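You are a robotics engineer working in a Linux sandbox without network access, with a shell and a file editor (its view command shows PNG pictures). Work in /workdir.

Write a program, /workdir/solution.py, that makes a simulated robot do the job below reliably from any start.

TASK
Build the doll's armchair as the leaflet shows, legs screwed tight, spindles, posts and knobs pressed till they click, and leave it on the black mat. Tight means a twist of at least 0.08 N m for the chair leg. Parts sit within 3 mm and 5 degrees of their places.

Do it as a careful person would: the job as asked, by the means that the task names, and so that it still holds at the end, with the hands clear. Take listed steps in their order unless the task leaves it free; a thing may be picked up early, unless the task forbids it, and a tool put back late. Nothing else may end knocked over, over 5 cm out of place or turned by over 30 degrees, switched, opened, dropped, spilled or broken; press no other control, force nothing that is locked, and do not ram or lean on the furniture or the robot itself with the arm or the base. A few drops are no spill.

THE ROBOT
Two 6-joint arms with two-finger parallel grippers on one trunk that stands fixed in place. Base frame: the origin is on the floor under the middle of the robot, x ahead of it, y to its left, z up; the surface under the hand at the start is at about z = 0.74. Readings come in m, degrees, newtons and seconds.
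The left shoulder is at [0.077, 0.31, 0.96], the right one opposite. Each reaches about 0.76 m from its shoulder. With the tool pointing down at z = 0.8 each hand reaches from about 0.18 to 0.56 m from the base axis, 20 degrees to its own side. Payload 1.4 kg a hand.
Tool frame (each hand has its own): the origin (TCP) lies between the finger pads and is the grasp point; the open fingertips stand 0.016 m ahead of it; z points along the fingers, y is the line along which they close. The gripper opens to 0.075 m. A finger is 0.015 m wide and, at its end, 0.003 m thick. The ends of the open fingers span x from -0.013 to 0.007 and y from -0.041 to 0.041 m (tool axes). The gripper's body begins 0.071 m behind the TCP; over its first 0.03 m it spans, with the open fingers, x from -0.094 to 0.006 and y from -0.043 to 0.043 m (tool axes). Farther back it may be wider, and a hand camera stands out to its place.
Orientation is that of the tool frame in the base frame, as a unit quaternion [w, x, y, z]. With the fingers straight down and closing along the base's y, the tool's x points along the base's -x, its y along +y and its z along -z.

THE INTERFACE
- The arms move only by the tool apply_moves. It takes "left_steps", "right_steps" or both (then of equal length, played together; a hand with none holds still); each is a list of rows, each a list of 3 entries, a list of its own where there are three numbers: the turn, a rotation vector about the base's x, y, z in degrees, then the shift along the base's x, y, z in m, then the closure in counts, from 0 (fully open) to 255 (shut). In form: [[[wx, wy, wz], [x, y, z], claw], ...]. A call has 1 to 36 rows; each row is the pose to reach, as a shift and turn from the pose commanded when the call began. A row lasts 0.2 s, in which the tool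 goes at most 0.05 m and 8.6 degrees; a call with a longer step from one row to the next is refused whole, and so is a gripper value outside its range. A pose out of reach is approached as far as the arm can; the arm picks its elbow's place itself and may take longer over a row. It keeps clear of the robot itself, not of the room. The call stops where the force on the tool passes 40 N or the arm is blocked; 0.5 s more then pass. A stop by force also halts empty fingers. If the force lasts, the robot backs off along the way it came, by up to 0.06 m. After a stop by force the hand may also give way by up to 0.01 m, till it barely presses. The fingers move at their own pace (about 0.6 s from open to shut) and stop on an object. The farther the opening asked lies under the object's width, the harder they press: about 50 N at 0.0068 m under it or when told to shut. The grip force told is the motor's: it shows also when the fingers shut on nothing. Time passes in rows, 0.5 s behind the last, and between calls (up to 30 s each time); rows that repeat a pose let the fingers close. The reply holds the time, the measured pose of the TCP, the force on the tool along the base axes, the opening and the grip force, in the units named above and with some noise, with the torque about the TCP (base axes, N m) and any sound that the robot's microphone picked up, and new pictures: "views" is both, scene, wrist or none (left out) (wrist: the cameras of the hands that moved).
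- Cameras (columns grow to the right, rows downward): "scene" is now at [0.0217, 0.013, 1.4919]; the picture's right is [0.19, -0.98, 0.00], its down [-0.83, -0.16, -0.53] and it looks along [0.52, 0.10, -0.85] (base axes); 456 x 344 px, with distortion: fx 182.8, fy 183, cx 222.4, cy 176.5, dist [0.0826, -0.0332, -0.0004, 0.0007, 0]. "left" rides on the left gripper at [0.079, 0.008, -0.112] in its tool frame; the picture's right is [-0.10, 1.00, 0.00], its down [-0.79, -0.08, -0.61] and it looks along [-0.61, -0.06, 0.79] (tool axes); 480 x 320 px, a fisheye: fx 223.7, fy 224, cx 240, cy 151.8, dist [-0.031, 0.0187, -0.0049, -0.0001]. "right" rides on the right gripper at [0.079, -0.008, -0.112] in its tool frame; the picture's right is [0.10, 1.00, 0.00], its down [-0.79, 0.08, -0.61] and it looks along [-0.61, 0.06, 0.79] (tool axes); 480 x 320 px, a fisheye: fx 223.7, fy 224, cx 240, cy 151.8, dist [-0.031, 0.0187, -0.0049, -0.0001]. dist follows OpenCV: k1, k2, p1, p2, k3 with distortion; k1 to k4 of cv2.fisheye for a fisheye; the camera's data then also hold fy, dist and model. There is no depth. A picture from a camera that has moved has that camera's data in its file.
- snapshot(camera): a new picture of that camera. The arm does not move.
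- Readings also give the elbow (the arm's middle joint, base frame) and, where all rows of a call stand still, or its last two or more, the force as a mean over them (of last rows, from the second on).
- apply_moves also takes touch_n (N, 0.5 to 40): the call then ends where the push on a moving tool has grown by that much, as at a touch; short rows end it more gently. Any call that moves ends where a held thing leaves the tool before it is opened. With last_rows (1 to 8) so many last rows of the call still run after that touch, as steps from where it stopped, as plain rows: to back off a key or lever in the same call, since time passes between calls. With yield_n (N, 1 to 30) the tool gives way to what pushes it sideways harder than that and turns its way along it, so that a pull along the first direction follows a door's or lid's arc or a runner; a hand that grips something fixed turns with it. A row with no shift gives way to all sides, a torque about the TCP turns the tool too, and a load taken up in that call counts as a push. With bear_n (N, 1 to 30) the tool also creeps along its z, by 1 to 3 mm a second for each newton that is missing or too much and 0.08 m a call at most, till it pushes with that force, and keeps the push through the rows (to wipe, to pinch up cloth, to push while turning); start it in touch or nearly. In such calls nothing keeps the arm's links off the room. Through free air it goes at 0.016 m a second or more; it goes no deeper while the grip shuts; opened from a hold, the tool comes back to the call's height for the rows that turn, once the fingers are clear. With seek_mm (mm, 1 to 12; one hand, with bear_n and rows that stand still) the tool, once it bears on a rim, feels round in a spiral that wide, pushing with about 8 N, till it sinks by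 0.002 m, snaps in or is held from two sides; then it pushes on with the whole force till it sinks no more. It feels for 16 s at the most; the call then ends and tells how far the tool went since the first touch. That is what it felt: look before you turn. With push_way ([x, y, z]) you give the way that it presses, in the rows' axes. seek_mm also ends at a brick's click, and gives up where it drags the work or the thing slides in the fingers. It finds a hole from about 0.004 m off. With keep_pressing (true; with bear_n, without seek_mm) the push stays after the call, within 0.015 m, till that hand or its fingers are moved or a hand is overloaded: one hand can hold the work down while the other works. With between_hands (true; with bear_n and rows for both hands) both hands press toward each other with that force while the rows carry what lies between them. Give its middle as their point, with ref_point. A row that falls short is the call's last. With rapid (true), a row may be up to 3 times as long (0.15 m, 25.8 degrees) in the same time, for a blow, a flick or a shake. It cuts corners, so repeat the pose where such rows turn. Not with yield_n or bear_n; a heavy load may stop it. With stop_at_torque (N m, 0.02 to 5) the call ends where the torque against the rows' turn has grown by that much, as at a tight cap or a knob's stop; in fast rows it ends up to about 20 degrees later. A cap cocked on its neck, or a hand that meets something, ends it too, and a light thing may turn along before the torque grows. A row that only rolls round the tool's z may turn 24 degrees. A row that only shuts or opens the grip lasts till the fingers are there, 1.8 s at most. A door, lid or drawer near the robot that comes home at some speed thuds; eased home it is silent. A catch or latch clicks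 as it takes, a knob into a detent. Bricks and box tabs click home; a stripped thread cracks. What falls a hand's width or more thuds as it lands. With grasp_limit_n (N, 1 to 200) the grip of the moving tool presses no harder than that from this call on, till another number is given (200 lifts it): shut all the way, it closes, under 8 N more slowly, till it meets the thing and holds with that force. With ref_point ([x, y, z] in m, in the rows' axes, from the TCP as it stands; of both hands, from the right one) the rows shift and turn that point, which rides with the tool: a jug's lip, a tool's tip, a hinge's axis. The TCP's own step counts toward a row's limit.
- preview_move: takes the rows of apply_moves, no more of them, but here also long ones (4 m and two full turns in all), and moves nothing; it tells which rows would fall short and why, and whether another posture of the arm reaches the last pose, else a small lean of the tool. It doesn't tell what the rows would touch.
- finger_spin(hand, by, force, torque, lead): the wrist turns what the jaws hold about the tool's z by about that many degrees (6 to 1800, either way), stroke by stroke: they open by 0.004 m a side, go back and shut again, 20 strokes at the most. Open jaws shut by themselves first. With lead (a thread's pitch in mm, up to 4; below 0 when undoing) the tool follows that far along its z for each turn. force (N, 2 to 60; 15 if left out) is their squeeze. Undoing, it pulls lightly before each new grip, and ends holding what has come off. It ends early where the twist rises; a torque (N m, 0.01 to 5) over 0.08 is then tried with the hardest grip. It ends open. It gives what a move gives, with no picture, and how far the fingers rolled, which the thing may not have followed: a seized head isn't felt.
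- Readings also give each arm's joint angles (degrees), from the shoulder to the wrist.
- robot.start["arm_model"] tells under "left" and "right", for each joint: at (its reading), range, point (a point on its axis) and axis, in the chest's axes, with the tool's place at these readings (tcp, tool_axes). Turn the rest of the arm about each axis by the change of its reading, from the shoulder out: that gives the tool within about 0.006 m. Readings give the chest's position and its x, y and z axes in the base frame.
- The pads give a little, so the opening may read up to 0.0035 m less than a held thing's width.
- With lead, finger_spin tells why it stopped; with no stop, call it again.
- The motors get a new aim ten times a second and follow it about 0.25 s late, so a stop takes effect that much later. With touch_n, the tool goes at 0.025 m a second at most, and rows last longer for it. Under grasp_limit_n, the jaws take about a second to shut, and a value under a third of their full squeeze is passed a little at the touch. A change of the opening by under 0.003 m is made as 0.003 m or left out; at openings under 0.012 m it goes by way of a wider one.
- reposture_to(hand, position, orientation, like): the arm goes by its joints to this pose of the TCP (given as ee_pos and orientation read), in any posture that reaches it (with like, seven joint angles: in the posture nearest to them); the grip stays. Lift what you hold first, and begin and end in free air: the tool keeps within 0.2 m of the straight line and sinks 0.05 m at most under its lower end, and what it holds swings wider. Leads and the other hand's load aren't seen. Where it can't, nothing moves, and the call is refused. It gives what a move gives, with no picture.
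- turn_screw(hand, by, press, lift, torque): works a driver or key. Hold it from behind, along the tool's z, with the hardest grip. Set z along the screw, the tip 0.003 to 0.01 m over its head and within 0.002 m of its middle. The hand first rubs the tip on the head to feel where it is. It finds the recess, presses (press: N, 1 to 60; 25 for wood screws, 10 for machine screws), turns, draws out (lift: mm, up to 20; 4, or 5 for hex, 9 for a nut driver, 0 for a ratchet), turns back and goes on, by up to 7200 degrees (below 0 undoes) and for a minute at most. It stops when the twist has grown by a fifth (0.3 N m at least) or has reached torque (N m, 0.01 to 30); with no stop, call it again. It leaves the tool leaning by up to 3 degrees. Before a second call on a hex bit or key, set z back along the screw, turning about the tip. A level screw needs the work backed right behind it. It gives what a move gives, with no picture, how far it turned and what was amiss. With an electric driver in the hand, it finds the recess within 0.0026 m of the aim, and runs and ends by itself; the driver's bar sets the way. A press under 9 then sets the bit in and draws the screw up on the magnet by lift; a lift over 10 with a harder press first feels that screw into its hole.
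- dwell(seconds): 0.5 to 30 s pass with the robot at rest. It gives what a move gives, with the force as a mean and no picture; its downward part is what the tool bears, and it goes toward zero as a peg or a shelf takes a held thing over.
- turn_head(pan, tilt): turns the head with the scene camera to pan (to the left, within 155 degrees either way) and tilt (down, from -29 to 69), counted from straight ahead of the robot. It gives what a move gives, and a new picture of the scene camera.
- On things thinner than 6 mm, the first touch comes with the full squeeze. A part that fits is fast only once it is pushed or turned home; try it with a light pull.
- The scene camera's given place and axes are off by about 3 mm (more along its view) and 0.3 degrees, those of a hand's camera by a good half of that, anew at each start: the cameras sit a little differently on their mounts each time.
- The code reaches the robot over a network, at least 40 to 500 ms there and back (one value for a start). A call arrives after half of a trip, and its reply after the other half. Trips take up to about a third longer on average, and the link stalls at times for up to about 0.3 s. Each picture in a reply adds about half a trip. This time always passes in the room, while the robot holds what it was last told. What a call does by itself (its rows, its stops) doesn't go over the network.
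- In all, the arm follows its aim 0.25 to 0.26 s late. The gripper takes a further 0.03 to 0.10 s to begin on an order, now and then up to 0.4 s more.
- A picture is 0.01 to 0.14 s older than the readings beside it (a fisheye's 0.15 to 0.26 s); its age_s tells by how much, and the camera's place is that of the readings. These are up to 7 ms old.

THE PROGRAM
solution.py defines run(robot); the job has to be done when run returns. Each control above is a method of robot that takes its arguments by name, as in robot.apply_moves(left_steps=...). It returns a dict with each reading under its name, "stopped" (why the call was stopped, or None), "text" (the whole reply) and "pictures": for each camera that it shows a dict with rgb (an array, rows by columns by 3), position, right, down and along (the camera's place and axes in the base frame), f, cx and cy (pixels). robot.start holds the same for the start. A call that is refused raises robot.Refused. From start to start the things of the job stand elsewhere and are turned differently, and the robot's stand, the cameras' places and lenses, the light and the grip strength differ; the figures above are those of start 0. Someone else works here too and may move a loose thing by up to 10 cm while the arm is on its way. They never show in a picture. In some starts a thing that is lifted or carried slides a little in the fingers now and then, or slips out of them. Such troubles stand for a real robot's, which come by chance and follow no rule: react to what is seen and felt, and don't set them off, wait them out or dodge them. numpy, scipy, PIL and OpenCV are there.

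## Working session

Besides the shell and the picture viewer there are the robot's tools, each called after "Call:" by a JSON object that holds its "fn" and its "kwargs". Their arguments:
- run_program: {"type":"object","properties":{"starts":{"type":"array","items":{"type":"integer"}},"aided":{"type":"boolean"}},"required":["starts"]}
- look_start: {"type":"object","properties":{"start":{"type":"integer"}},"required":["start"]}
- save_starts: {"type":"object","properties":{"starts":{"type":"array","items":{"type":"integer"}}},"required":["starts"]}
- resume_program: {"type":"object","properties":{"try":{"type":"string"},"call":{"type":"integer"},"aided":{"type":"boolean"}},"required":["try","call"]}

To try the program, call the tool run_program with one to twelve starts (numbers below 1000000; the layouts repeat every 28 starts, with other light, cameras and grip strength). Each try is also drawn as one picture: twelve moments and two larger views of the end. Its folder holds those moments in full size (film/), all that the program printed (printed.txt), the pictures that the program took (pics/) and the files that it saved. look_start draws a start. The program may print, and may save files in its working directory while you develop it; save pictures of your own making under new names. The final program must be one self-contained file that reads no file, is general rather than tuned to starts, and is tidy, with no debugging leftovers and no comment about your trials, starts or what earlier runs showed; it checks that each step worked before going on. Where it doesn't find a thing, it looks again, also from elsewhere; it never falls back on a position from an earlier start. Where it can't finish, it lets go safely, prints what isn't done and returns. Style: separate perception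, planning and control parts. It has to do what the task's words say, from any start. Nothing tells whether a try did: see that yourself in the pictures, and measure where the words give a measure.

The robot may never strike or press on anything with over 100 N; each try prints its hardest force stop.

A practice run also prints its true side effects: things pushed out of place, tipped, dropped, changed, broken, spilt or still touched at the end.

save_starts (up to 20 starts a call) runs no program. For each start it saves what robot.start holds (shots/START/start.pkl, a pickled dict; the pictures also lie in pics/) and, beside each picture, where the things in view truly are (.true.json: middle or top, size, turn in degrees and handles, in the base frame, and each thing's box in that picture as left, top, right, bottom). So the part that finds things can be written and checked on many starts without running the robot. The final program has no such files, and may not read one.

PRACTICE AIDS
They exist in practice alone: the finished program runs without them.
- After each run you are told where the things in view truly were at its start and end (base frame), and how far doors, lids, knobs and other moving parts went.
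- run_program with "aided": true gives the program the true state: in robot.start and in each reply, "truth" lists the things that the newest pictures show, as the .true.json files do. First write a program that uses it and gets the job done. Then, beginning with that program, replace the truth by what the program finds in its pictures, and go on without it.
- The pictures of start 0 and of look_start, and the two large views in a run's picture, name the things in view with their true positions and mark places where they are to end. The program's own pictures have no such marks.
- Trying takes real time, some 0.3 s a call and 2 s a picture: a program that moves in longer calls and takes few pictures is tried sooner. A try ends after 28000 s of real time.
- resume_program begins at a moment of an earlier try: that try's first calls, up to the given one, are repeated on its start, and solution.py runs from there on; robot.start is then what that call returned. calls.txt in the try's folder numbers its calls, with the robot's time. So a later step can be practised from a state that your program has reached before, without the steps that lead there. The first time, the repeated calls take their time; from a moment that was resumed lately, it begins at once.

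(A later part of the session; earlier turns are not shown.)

```bash
cd /workdir; cat src/h3_fitting.py; cat exp.py
```

```text
# ======================================================================================
# Control: fitting parts, screwing legs and turning the chair over.
# ======================================================================================

DOWN = vec(0, 0, -1)
STROKE_OPENING = 0.040
THREAD_PITCH = 0.001
THREAD_LENGTH = 0.003
SURELY_FREE = 1020
CHAIR_WEIGHT = 3.3
CLICKING = ("spindle", "tall post", "short post", "knob")
PUSHES = (4, 8, 12, 17, 22, 27, 32)


class Fitter(Skills):
    def tool_for(self, part, home, height):
        """The pose of the tool with which a held part is so high above its home, which is given in the chair's axes."""
        return self.chair.T @ home @ shift(z=height) @ inverse(part.local)

    def height_of(self, part, home):
        return carry(inverse(self.chair.T @ home) @ part.T, part.pins)[:, 2].max()

    def home_of(self, part, seating):
        """The pose of a part when it is home. A turned part may keep the way that it faces."""
        facing = heading((inverse(self.chair.T @ seating.pose) @ part.T)[:3, 0])
        return seating.pose @ turn(z=facing * isinstance(part.shapes[0], Turning))

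    def watch(self, part):
        """Bring a held part and the chair up to date."""
        self.look(self.eyes(part.parent, part.position), part, self.chair)

    def present(self, part, move, seating):
        """Hold a part just above the place where it meets the chair, in sight of the other hand's camera."""
        hand, home, mouth = move.hand, inverse(self.chair.T) @ move.target.pose, seating.mouths[0]
        tools = [self.tool_for(part, home, height) for height in (mouth + 0.02, mouth / 2, 0)]
        self.make_way(hand, tools)
        self.travel(hand, tools[0])
        self.post_watcher(hand, origin(move.target.pose @ shift(z=seating.mouths[:2].mean())), tools)
        part.doubt = widen(part.doubt, 3 * part.drift())
        self.watch(part)
        self.glide(hand, self.tool_for(part, home, mouth + 0.02), self.tool_for(part, home, mouth + 0.005))

    def scrub(self, part, home, mouth):
        """Rub a part round in a widening spiral on the rim that it has landed on, pressing lightly."""
        hand, twist = part.parent, 1.2 * (len(part.pins) > 1)
        spiral = [turn(z=angle) @ shift(0.0006 + angle / 600000) @ turn(z=twist * math.sin(angle / 130) - angle)
                  for angle in range(0, 1081, 45)]
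        self.rig.exert(hand, 2.5 * DOWN, part.position, later=True)
        self.glide(hand, *[self.tool_for(part, home @ offset, mouth - 0.002) for offset in spiral],
                   self.tool_for(part, home, mouth - 0.005), step=0.002, free=False)
        self.rig.exert(hand, later=True)

    def engage(self, part, home, mouth):
        """Lower a part past a height at which it may catch. If it lands on the rim, scrub; if that fails, lift it and aim anew."""
        hand = part.parent
        for _ in range(5):
            if self.height_of(part, home) > mouth + 0.008:
                self.glide(hand, self.tool_for(part, home, mouth + 0.005), step=0.006, free=False)
            self.watch(part)
            if self.height_of(part, home) > mouth:
                self.rig.settle(hand, self.tool_for(part, home, mouth + 0.003), carry(part.local, part.pins), within=0.0007, tries=4)
            self.glide(hand, self.tool_for(part, home, mouth - 0.007), step=0.003, free=False)
            if self.height_of(part, home) > mouth - 0.003:
                self.scrub(part, home, mouth)
            if self.height_of(part, home) < mouth - 0.003:
                return
            self.glide(hand, self.tool_for(part, home, mouth + 0.004), step=0.004, free=False)
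            part.doubt = widen(part.doubt, 2 * part.drift())
        raise Stuck(f"the {part.name} does not find its place")

    def press(self, part, home):
        """Push harder and harder, until the part has clicked or, if it is one that does not click, is down."""
        hand = part.parent
        for force in PUSHES if part.name in CLICKING else PUSHES[:2]:
            if self.rig.clicked if part.name in CLICKING else self.height_of(part, home) < 0.0007:
                break
            if self.rig.exert(hand, force * DOWN, part.middle, rows=4):
                break
        part.done = self.rig.clicked and part.name in CLICKING
        self.check(hand, self.rig.exert(hand, rows=4))

    def insert(self, part, seating):
        """Take a held part down to its home from wherever it is on the way there, and let go of it."""
        hand, home = part.parent, self.home_of(part, seating)
        self.rig.clicked = False
        for mouth in seating.mouths:
            if self.height_of(part, home) > mouth - 0.003:
                self.engage(part, home, mouth)
        self.glide(hand, self.tool_for(part, home, 0.001 if part.name == "leg" else -0.001), step=0.004, free=False)
        if part.name != "leg":
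            self.press(part, home)
        if part.name in CLICKING and not part.done:
            part.doubt = widen(part.doubt, 3 * part.drift())
            self.watch(part)
            if self.height_of(part, home) > seating.mouths[0] - 0.003:
                raise Stuck(f"the {part.name} is not in its hole")
        self.release(part, FINGER_GAP if part.name == "leg" else RELEASE_GAP, self.chair)
        part.local = home
        self.withdraw(hand)
        if part.name != "leg" and not part.done:
            self.verify(part, home, hand)

    def verify(self, part, home, hand):
        """Make sure by sight that a part which has not clicked is home."""
        part.doubt = spread(tilt=2, yaw=1, xy=0.0007, z=0.003)
        self.look(self.eyes(hand, part.position), part, self.chair)
        distance, angle = gap(part.local, home)
        if part.name in CLICKING or distance > 0.002 or angle > 3:
            raise Stuck(f"the {part.name} is not home")
        part.local, part.done = home, True

    def screw(self, leg, seating):
        """Turn a leg stroke by stroke, until it is so tight that it drags the seat round while it is pressed down."""
        def follow_thread():
            leg.local = seating.pose @ shift(z=max(THREAD_LENGTH - THREAD_PITCH * leg.turned / 360, 0))

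        def tools(*angles):
            follow_thread()
            return [pose(leg.position, facing) @ turn(z=first - angle) @ grip.pose for angle in angles]

        def arc(start, end, free=False):
            self.glide(hand, *tools(*np.linspace(start, end, int(abs(end - start) / 10) + 2)[1:]), step=0.022, free=free)

        def drags_seat(angle):
            """Go on with a stroke in small steps. Gives the angle reached, and whether the seat has come along."""
            self.look([hand.side], self.chair)
            before = heading(self.chair.T[:3, 0])
            while angle < span - 6:
                step = min(12, span - angle)
                arc(angle, angle + step)
                angle, leg.turned = angle + step, leg.turned + step
                self.chair.local = turn_about(leg.position, DOWN * step / 3) @ self.chair.local
                self.chair.doubt = widen(self.chair.doubt, seen_from(inverse(leg.local), spread(yaw=5)))
                self.look([hand.side], self.chair)
                if wrap(before - heading(self.chair.T[:3, 0])) > 4:
                    return angle, True
            return angle, False

        follow_thread()
        (hand, grip, first, span), facing = plan_strokes(self.world, leg), leg.T[:3, :3]
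        self.make_way(hand, tools(*np.linspace(0, span, 5)))
        self.rig.set_opening(hand, STROKE_OPENING, later=True)
        entry = Space(self.world, hand, STROKE_OPENING).withdrawal(*tools(span / 2))
        if entry is None:
            raise Stuck("no way to a leg")
        entry = inverse(*tools(span / 2)) @ entry
        self.travel(hand, tools(span / 2)[0] @ entry)
        self.look([hand.side], leg, self.chair)
        self.glide(hand, tools(span / 2)[0] @ entry, *tools(*np.linspace(span / 2, 0, 10)), step=0.014)
        while leg.turned < 2 * SURELY_FREE:
            self.look([hand.side], self.chair)
            self.rig.settle(hand, *tools(0), within=0.0012, tries=3)
            angle = min(span, max(SURELY_FREE - leg.turned, 0))
            leg.turned += angle
            self.rig.set_opening(hand, 0.0, later=True)
            self.rig.exert(hand, DOWN * (2 if angle == span else 5), leg.position, later=True)
            arc(0, angle)
            self.check_grip(hand, grip, leg)
            if angle < span:
                angle, leg.done = drags_seat(angle)
            self.rig.exert(hand, later=True)
            self.rig.set_opening(hand, STROKE_OPENING, later=not leg.done)
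            if leg.done:
                return self.withdraw(hand)
            arc(angle, 0, free=True)
        raise Stuck("a leg does not get tight")

    def tumble(self, turnover, landing):
        """Take the chair, carry it along a path with its weight borne, and land it."""
        hand, grip, path = turnover.hand, turnover.grip, turnover.path

        def bear(*poses, step=0.012):
            tools = np.array(poses) @ inverse(self.chair.local)
            if leeway(hand.rough_joints(tools)).min() < 1:
                tools = np.array(poses) @ grip.pose
            self.glide(hand, *tools, step=step, free=False)

        self.make_way(hand, path[::3] @ grip.pose)
        self.take(hand, grip, self.chair)
        self.rig.exert(hand, -CHAIR_WEIGHT * DOWN, carry(self.chair.T, CHAIR_MIDDLE), rows=4, later=True)
        for poses in ([shift(z=HOVER) @ self.chair.T], path[1:5], path[5:9], [*path[9:-1], shift(z=HOVER) @ landing]):
            bear(*poses)
            self.chair.doubt = widen(self.chair.doubt, 2 * self.chair.drift())
            self.world.track(self.rig.pictures(hand.side, "scene"), [self.chair])
        bear(shift(z=-0.002) @ landing, step=0.004)
        self.rig.exert(hand, rows=3)

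    def lay_down(self, turnover):
        """Lay the chair on its side. It lands first right under the leg that is held, so that nothing twists that leg loose."""
        hand, end = turnover.hand, turnover.path[-1]
        held, axis = origin(end @ turnover.grip.pose), end[:3, 2]
        self.tumble(turnover, turn_about(held, 1.5 * axis * np.sign(np.cross(axis, origin(end) - held)[2])) @ end)
        self.leave(self.chair, end)
        self.withdraw(hand)
        self.chair.doubt = self.chair.doubt_on_bench(tilt=2, yaw=3, xy=0.004, z=0.001)
        self.look([hand.side, "scene"], self.chair)

    def stand_up(self, turnover):
        """Stand the chair on two feet, and let it down on the others with the lower finger."""
        hand, end, side = turnover.hand, turnover.path[-1], lying_side(self.chair)
        self.tumble(turnover, end)
        self.leave(self.chair, end, (FORK_OPENING - turnover.grip.width) / 2)
        self.chair.local, way = lowering(self.chair.T, hand.T, side, turnover.tipped)
        if turnover.tipped:
            self.glide(hand, *way, step=0.006, free=False)
        self.chair.doubt = self.chair.doubt_on_bench(tilt=0.3, yaw=3, xy=0.005, z=0.001)
        self.withdraw(hand)
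        self.look([hand.side, "scene"], self.chair)
def note(*a): say('##', *a)
def wrap_method(cls, name, before=None, after=None):
    f = getattr(cls, name)
    def g(self, *a, **k):
        if before: before(self, *a, **k)
        r = f(self, *a, **k)
        if after: after(self, r, *a, **k)
        return r
    setattr(cls, name, g)
def where(p): return f"{p.name} {p.state} {p.middle.round(3)} x{heading(p.T[:3,0]):.0f} z{p.T[:3,2].round(2)}"
def rel(s, part, home):
    R = inverse(s.chair.T @ home) @ part.T
    return f"{part.name} pins {mm(carry(R, part.pins)).tolist()} tilt {rotvec_of(R[:3,:3]).round(1)} F {part.parent.force.round(1) if part.state=='held' else ''} click {s.rig.clicked}"
CUR = {}
def after_glide(s, r, hand, *poses, **k):
    status(s, hand, poses[-1])
    if CUR and hand.held is CUR['part']: say('  rel', rel(CUR['s'], CUR['part'], CUR['home']))
def after_exert(s, r, hand, force=None, *a, later=False, **k):
    if CUR and hand.held is CUR['part'] and not later: note('  push', None if force is None else -force[2], rel(CUR['s'], CUR['part'], CUR['home']), r or '')
wrap_method(Rig, 'glide', after=after_glide)
wrap_method(Rig, 'exert', after=after_exert)
wrap_method(Rig, 'settle', after=lambda s, r, hand, T, *a, **k: say('  settle', r, rel(CUR['s'], CUR['part'], CUR['home']) if CUR and hand.held is CUR['part'] else mm(origin(hand.T) - origin(T))))
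wrap_method(Fitter, 'insert', before=lambda s, part, x: CUR.update(s=s, part=part, home=s.home_of(part, x)), after=lambda *a: CUR.clear())
wrap_method(Fitter, 'engage', after=lambda s, r, part, home, mouth: note(' engaged', mm(mouth), rel(s, part, home)))
wrap_method(Fitter, 'scrub', before=lambda s, part, home, mouth: note('  landed', mm(mouth), rel(s, part, home)), after=lambda s, r, part, home, mouth: note('  scrubbed', rel(s, part, home)))
wrap_method(Fitter, 'screw', after=lambda s, r, leg, x: note(' screwed', leg.turned, where(s.chair)))
wrap_method(Skills, 'take', after=lambda s, r, hand, grip, part: note(' took', hand.side, where(part), 'lean %.0f' % angle_between(hand.T[:3, 2], DOWN), 'w', mm(hand.width)))
wrap_method(Skills, 'put_down', after=lambda s, r, part, place: note(' put down', where(part)))
wrap_method(Finder, 'inspect', after=lambda s, r, part, guess: note(' inspect', carry(guess, part.shapes[0].centre).round(3), r, where(part) if r else part.name))
wrap_method(Job, 'recover', before=lambda s, t: (note('TROUBLE', t, ' < '.join(f.name for f in traceback.extract_tb(t.__traceback__)[::-1] if f.name != 'g')), CUR.clear()))
wrap_method(Job, 'mount', after=lambda s, r, x: checkpoint(s, '## mounted ' + x.name))
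for _n in ('lay_down', 'stand_up'):
    wrap_method(Fitter, _n, before=lambda s, t, _n=_n: note(_n, t.hand.side, 'tipped', t.tipped, 'to', tw(t.path[-1])), after=lambda s, r, t: (note(' chair', tw(s.chair.T)), checkpoint(JOB[0], 'turned')))
def after_identify(w, r, part, view, guesses):
    say('identify', '%.2f' % r, where(part)); os.makedirs('look', exist_ok=True)
    cv2.imwrite(f"look/{DBG['n']:04d}_{part.name}.jpg", overlay(Outline(view, w.assembly(part), w.scene(view))))
wrap_method(World, 'identify', after=after_identify)
JOB = []
def portraits(job):
    c, w, got = job.chair, job.world, []
    places = SPINDLE_HOLES + TALL_POST_HOLES + SHORT_POST_HOLES
    for p, across in ((carry(c.T, (0.058, 0, 0)), c.T[:3, 1]), (carry(c.T, (0.02, 0.06, 0)), c.T[:3, 0]), (carry(c.T, (0.02, -0.06, 0)), c.T[:3, 0])):
        h = job.finder.peer(p, 0.16, across)
        if not h: continue
        pics = job.rig.pictures(h.side); w.track(pics, [c]); v = w.view(h.side, pics[h.side]); row = []
        keep = c.shapes; c.shapes = keep[:5]
        for (x, y), r in zip(places, [4.3] * 3 + [5.3] * 4):
            t = Thing('hole', [Hole(0, 0, 0, r, 1)], shift(x / 1000, y / 1000), spread(xy=0.003), c)
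            sh, n = fit([t], [(v, [t], w.scene(v) + [t])], 4)[0].support()
            row.append(mm(origin(t.local))[:2] if sh > 0.6 and n >= 5 else (np.nan, np.nan))
        c.shapes = keep
        got.append(row); note('portrait', h.side, np.array(row).tolist())
    m = np.nanmedian(np.array(got, float), 0)
    xs, xb, xf, pitch = np.nanmean(m[:3, 0]), np.nanmean(m[3:5, 0]), np.nanmean(m[5:, 0]), (m[0, 1] - m[2, 1]) / 2
    note('holes', xs, xb, xf, pitch)
    if np.isfinite([xs, xb, xf, pitch]).all():
        dx = np.mean([xs - 58, xb - 58, xf + 33]) / 1000
        for group in UPPER_SEATINGS:
            for x in group:
                x.pose[0, 3] += dx
                if x.name == 'spindle': x.pose[1, 3] *= pitch / 32
        for hole in c.shapes[5:]: hole.centre[0] += dx
        for hole in c.shapes[5:8]: hole.centre[1] *= pitch / 32
def run(robot):
    DBG['robot'] = robot
    job = None
    try:
        if robot.start['time_s'] > 0:
            DBG['n'], old = loads(base64.b64decode(STATE))
            job = revive(old); JOB.append(job)
        else:
            job = Job(Rig(robot, World(robot.start))); JOB.append(job)
            job.get_ready(); checkpoint(job, '## ready')
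        body(job)
    except Exception:
        note('FAILED', traceback.format_exc())
    try:
        job.clear_away(); note('undone', job.left_undone())
    except Exception:
        note('FAILED', traceback.format_exc())
    pickle.dump(DBG['log'], open('log.pkl', 'wb')); note('END cpu %.0f' % time.process_time())
def revive(old):
    if hasattr(old, 'finder'): return Job(old.rig)
    old.rig.clicked = False
    for p in old.world.parts:
        p.shapes = SHAPES[p.name]; p.turned, p.done, p.taken_from = 0, p.state == 'mounted', None
        if p.state == 'loose' and p.name != 'seat': p.state = 'unseen'
    for s in old.rig.servos.values(): s.sent, s.queue = s.aim, []
    return Job(old.rig)
def body(job):
    job.mount_all(LEG_SEATINGS)
    job.persist(job.finder.find_loose_parts)
    job.persist(job.turn_upright)
    portraits(job)
    globals()['ATTEMPTS'] = 2
    for seatings in UPPER_SEATINGS: job.mount_all(seatings)
```

```bash
cd /workdir; cat src/h2_finding.py src/g_control.py
```

```text
# ======================================================================================
# Control: searching for the workplace and for the parts.
# ======================================================================================

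RECOGNISED = 0.66
HEAD_POSES = [(0, 55), (-15, 62), (15, 48)]
BENCH_SPOTS = vec([(x, y, 0.01) for x in (-0.14, 0.02, 0.18) for y in (-0.36, -0.12, 0.12, 0.36)])


class Finder(Skills):
    def scene_view(self):
        return self.world.view("scene", self.rig.pictures("scene")["scene"])

    def survey(self):
        """Find the workplace, how the cameras sit on the hands, and how far off the hands' readings are."""
        world, rig = self.world, self.rig
        for hand in world.hands:
            rig.sweep(hand, [hand.joints_for(parking(hand))], 0.04)
        heads = iter(HEAD_POSES)
        while not world.survey(rig.pictures("scene")["scene"]):
            pan, tilt = next(heads, (None, None))
            if pan is None:
                raise Stuck("the workplace is not found")
            rig.call("turn_head", pan=pan, tilt=tilt)
        self.spot_chair()
        middle = world.station.position
        for hand in world.hands:
            for opening in (FULL_OPENING, 0.025):
                rig.set_opening(hand, opening)
                world.calibrate(hand, rig.pictures(hand.side)[hand.side])
            side = hand.linkage.sign
            for T in (tool_pose((middle[0] - 0.1, middle[1] + 0.15 * side, 0.97), -15 * side, 15),
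                      tool_pose((middle[0] - 0.08, middle[1] + 0.03 * side, 0.9), -30 * side, 25)):
                self.travel(hand, T)
                self.look([hand.side])
            self.park(hand)

    def recognise(self, part, view, guesses, least=RECOGNISED):
        """Whether a view shows a part, and no other of the same wood, about one of these poses. If not, the old belief stays."""
        belief = part.state, part.parent, part.local, part.doubt
        alike = {other.name: other for other in self.world.parts
                 if other.state == "unseen" and other.name != part.name and other.shapes[0].material == part.shapes[0].material}
        for other in alike.values() if guesses and part is not self.chair else []:
            part.state = "unseen"
            rivals = self.world.candidates(other, view, carry(guesses[0], part.shapes[0].centre), 0.03)[:1]
            least = max(least, self.world.identify(other, view, rivals) if rivals else 0)
            other.state = "unseen"
        if guesses and self.world.identify(part, view, guesses) > least:
            return True
        part.state, part.parent, part.local, part.doubt = belief
        return False

    def spot_chair(self):
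        """Find roughly where the chair is, without moving a hand."""
        view = self.scene_view()
        return self.recognise(self.chair, view, self.world.candidates(self.chair, view)[:2], FOUND)

    def peer(self, point, distance, across=None):
        """Bring a free hand's camera to where it sees a point well. Gives that hand, or None."""
        for hand in sorted(self.world.hands, key=lambda hand: length(point - hand.linkage.foot)):
            T = None if hand.held else viewpoint(self.world, hand, point, distance=distance, across=across)
            if T is not None:
                with contextlib.suppress(NoWay):
                    self.travel(hand, T)
                    return hand
        return None

    def close_view(self, point, distance, across=None):
        hand = self.peer(point, distance, across)
        if hand is None:
            return None
        pictures = self.rig.pictures(hand.side)
        self.world.track(pictures)
        return self.world.view(hand.side, pictures[hand.side])

    def inspect(self, part, guess):
        """Look closely at where a part seems to lie, until it is seen from its side. Tells whether it is there."""
        shape, seen = part.shapes[0], False
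        for _ in range(3):
            point = carry(guess, shape.centre)
            view = self.close_view(point, 0.13 + shape.radius, guess[:3, :3] @ part.lengthwise)
            if view is None or not self.recognise(part, view, self.world.candidates(part, view, point, 0.04)[:1]):
                break
            guess, seen = part.T, True
            if abs(unit(point - view.position) @ guess[:3, :3] @ part.lengthwise) < 0.55:
                break
        return seen

    def views_of_bench(self, near):
        """Ever more views to search in: from the head, and then from the hands, beginning near a point."""
        for hand in self.world.hands:
            if not hand.held:
                self.park(hand)
        yield self.scene_view()
        spots = carry(self.world.station.T, BENCH_SPOTS)
        for point in [near, *sorted(spots, key=lambda spot: length(spot - near))]:
            yield self.close_view(point, 0.27)

    def find(self, part, views=()):
        """Search the bench for a part: in the views given, and then in new ones."""
        near, tried = self.world.station.position if part.taken_from is None else part.middle, []
        for view in itertools.chain(views, self.views_of_bench(vec(*near[:2], TABLE + 0.01))):
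            for guess in self.world.candidates(part, view)[:4] if view else []:
                point = carry(guess, part.shapes[0].centre)
                if sum(length(point - other) < 0.015 for other in tried) < 2:
                    tried.append(point)
                    if self.inspect(part, guess):
                        return
        raise Stuck(f"the {part.name} is not found")

    def find_loose_parts(self):
        """Find the parts that have not been seen, and those that have gone from where they lay."""
        for hand in self.world.hands:
            self.park(hand)
        view = self.scene_view()
        for part in sorted(self.world.parts, key=lambda part: -np.ptp(part.shapes[0].probes[:, :3], axis=0).prod()):
            if part is not self.chair and part.state == "loose" and self.world.is_gone(part, view):
                part.state = "unseen"
            if part.state == "unseen":
                self.find(part, [view])

    def find_in_hand(self, part):
        """Find how a part has slid and swung between the fingers."""
        hand = part.parent
        self.post_watcher(hand, part.middle, [])
        guesses = [turn(y=angle) @ part.local for angle in (0, 15, -15, 30, -30, 50, -50, 75, -75)]
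        doubt = np.diag(np.r_[np.radians([3, 6, 3]), 0.006, 0.0005, 0.006])
        self.world.choose_pose(part, self.rig.pictures(*self.eyes(hand, part.middle)), guesses, doubt)

    def is_in_place(self, part):
        """Whether a part that was missed in its rack or on the chair is there after all, seen from another side."""
        nearest = min(self.world.hands, key=lambda hand: length(hand.position - part.middle))
        hand = self.peer(part.middle, 0.2, part.middle - nearest.camera.position)
        parts = [part, self.chair] if part.state == "mounted" else [part]
        return hand is not None and part not in self.world.track(self.rig.pictures(hand.side), parts)

    def find_again(self, part):
        if part.state == "held":
            self.find_in_hand(part)
        elif part is self.chair:
            self.inspect(part, part.T) or self.find(part)
        elif part.state not in ("racked", "mounted") or not self.is_in_place(part):
            part.attach(None)
            part.state, part.turned, part.done, part.taken_from = "unseen", 0.0, False, part.T
            self.find(part)


# ======================================================================================
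# Control: driving soft joints with friction to true poses.
# ======================================================================================

STIFFNESS = np.radians(vec(80, 80, 80, 10, 10, 10))
FRICTION = vec(0.35, 0.55, 0.75, 0.65, 0.6, 0.55)
FULL_OPENING = 0.075


def claw_for(width):
    return int(np.interp(width, (0, 0.019, 0.0461, FULL_OPENING), (255, 190, 100, 0)))


def wind_up(linkage, q, force, point):
    """How many degrees the joints must be aimed past their place to exert a force at a point given in the tool's axes."""
    lever = linkage.tool(q)[:3, :3] @ point
    return linkage.jacobian(q).T @ np.r_[np.cross(lever, force), force] / STIFFNESS


class Servo:
    """Keeps track of what one arm was told, and aims its joints past their places by what friction takes."""

    def __init__(self, hand):
        self.hand, self.claw = hand, 0
        self.bias, self.friction = np.zeros(6), FRICTION.copy()
        self.forget()

    def load(self, q):
        """The wind-up for the force that the hand is to exert."""
        return np.zeros(6) if self.push is None else wind_up(self.hand.linkage, q, *self.push)

    def aims(self, path):
        """Joint aims for a path of joint vectors."""
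        q, lag, out = self.hand.q, self.aim - self.hand.q - self.load(self.hand.q), []
        for step in path:
            lag = np.clip(lag + 5 * (step - q), self.bias - self.friction, self.bias + self.friction)
            out.append(step + lag + self.load(step))
            q = step
        return out

    def correction(self, goal, joints):
        """An aim that brings the chosen joints to the goal and leaves the others stuck."""
        q = self.hand.q
        way = np.sign(goal - q) * joints
        lag = self.aim - q - self.load(q) - self.bias
        lag = np.where(way == 0, lag, way * np.maximum(way * lag, 0.8 * self.friction))
        return q + (goal - q) * joints + lag + self.bias + self.load(q)

    def learn(self, way):
        """After a free move: how far the joints that moved this way stayed behind their aims."""
        lag = self.aim - self.hand.q - self.load(self.hand.q)
        miss = (lag - self.bias - way * self.friction) * np.abs(way)
        if not self.sure:
            self.aim = self.sent = self.aim - miss
            self.sure = bool(np.abs(way).sum() >= 4)
        elif np.abs(miss).max() < 2:
            self.bias += 0.15 * miss
            self.friction = np.clip(self.friction + 0.08 * miss * way, 0.5 * FRICTION, 2 * FRICTION)

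    def forget(self):
        """The robot changed the aim by itself."""
        self.aim = self.sent = self.hand.q + self.bias
        self.queue, self.push, self.sure = [], None, False

    def enqueue(self, aims):
        self.queue += [(np.clip(aim, JOINT_LIMITS[:, 0] + 0.5, JOINT_LIMITS[:, 1] - 0.5), self.claw) for aim in aims]
        self.aim = self.queue[-1][0]

    def rows(self):
        """Rows for as much of the queue as one call takes."""
        base = last = self.hand.linkage.tool(self.sent)
        rows = []
        while self.queue and len(rows) < 36:
            aim, claw = self.queue[0]
            T = self.hand.linkage.tool(aim)
            rotvec = rotvec_of(T[:3, :3] @ base[:3, :3].T)
            if length(rotvec) > 150:
                break
            if gap(last, T)[0] > 0.048 or length(rotvec - (rows[-1][0] if rows else 0)) > 8.4:
                self.queue.insert(0, ((self.sent + aim) / 2, claw))
                continue
            rows.append([rotvec.tolist(), (origin(T) - origin(base)).tolist(), claw])
            self.sent, last = self.queue.pop(0)[0], T
        return rows


def paced(hand, corners, step):
    """Joint vectors along straight ways through the corners, about step metres or a row's turn apart, easing in and out."""
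    corners = np.vstack([hand.q, *corners])
    tools = hand.linkage.tool(corners)
    spans = np.maximum(np.linalg.norm(np.radians(np.diff(corners, axis=0)) * JOINT_LEVERS, axis=1) / step,
                       [gap(*pair)[1] / 7.3 + 1e-6 for pair in zip(tools, tools[1:])])
    marks = np.r_[0, np.cumsum(spans)]
    count = math.ceil(marks[-1]) + 2
    lengths = np.minimum(1, np.minimum(np.arange(count) + 1, count - np.arange(count)) / 3)
    along = np.cumsum(lengths) / lengths.sum() * marks[-1]
    return list(np.stack([np.interp(along, marks, column) for column in corners.T], 1))


class Rig:
    """The robot's controls, in terms of true poses."""

    def __init__(self, robot, world):
        self.robot, self.world = robot, world
        self.servos = {hand: Servo(hand) for hand in world.hands}
        self.clicked = False

    def call(self, control, **arguments):
        try:
            reply = getattr(self.robot, control)(**arguments)
        except self.robot.Refused as refusal:
            for servo in self.servos.values():
                servo.forget()
            raise Stuck(f"{control} was refused: {refusal}") from refusal
        if "left_ee_pos" in reply:
            for hand in self.world.hands:
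                hand.read(reply)
        self.clicked |= "click" in reply["text"] or "snap" in reply["text"].replace("snapshot", "")
        return reply

    def play(self, hand, aims, later=False):
        """Send joint aims, now or along with the next ones. Tells why the robot stopped, if it did."""
        servo = self.servos[hand]
        servo.enqueue(aims)
        while servo.queue and not later:
            reply = self.call("apply_moves", **{hand.side + "_steps": servo.rows()})
            if reply["stopped"]:
                servo.forget()
                return reply["stopped"]
        return None

    def sweep(self, hand, corners, step, free=True):
        path, servo = paced(hand, corners, step), self.servos[hand]
        stopped = self.play(hand, servo.aims(path))
        if free and not stopped:
            last = path[-1] - path[max(len(path) - 4, 0)]
            servo.learn(np.sign(last) * (np.abs(last) > 0.5))
        return stopped

    def glide(self, hand, *poses, step=0.012, free=True):
        """Move the tool on straight lines through these poses."""
        corners, last = [], hand.T
        for T in poses:
            distance, angle = gap(last, T)
            count = int(max(distance / 0.015, angle / 5)) + 1
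            corners += [hand.joints_for(blend(last, T, (i + 1) / count)) for i in range(count)]
            last = T
        corners = np.array(corners)
        free_play = leeway(corners)
        if free_play[-1] < -3 or (free_play < -3).sum() > 2:
            raise Stuck(f"a straight move is out of the {hand.side} hand's reach")
        return self.sweep(hand, np.clip(corners[free_play >= -3], *JOINT_LIMITS.T), step, free)

    def travel(self, hand, T, step=0.04):
        """Take the tool to a pose by a free way."""
        goal = hand.joints_for(T)
        if leeway(goal) < 0:
            raise Stuck(f"a pose is out of the {hand.side} hand's reach")
        stopped = self.sweep(hand, Space(self.world, hand).route(goal), step)
        if not stopped and length(np.radians(goal - hand.q) * JOINT_LEVERS) > 0.012:
            stopped = self.sweep(hand, [goal], step)
        return stopped

    def settle(self, hand, T, points=((0, 0, 0.01),), within=0.0006, slack=0.002, tries=5):
        """Nudge the joints until points of the tool are level with where this pose has them, and about as high."""
        servo = self.servos[hand]
        for _ in range(tries):
            miss = carry(T, points) - carry(hand.T, points)
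            if np.abs(miss[:, :2]).max() < within and np.abs(miss[:, 2]).max() < slack and gap(T, hand.T)[1] < 1.0:
                return True
            goal = hand.joints_for(T)
            if leeway(goal) < 0:
                return False
            joints = np.abs(np.radians(goal - hand.q)) * JOINT_LEVERS > within / 3
            if self.play(hand, [servo.correction(goal, joints)] * 2):
                return False
        return False

    def exert(self, hand, force=None, point=None, rows=2, later=False):
        """Wind the joints up so that the hand exerts a force at a point that rides with it; with no force, relax."""
        servo = self.servos[hand]
        relaxed = servo.aim - servo.load(hand.q)
        servo.push = None if force is None else (vec(force), carry(inverse(hand.T), point))
        return self.play(hand, list(np.linspace(servo.aim, relaxed + servo.load(hand.q), rows + 1)[1:]), later)

    def set_opening(self, hand, width, later=False):
        servo = self.servos[hand]
        servo.claw = claw_for(width)
        return self.play(hand, [servo.aim] * 2, later)

    def pictures(self, *cameras):
        return {name: self.call("snapshot", camera=name)["pictures"][name] for name in cameras}
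```

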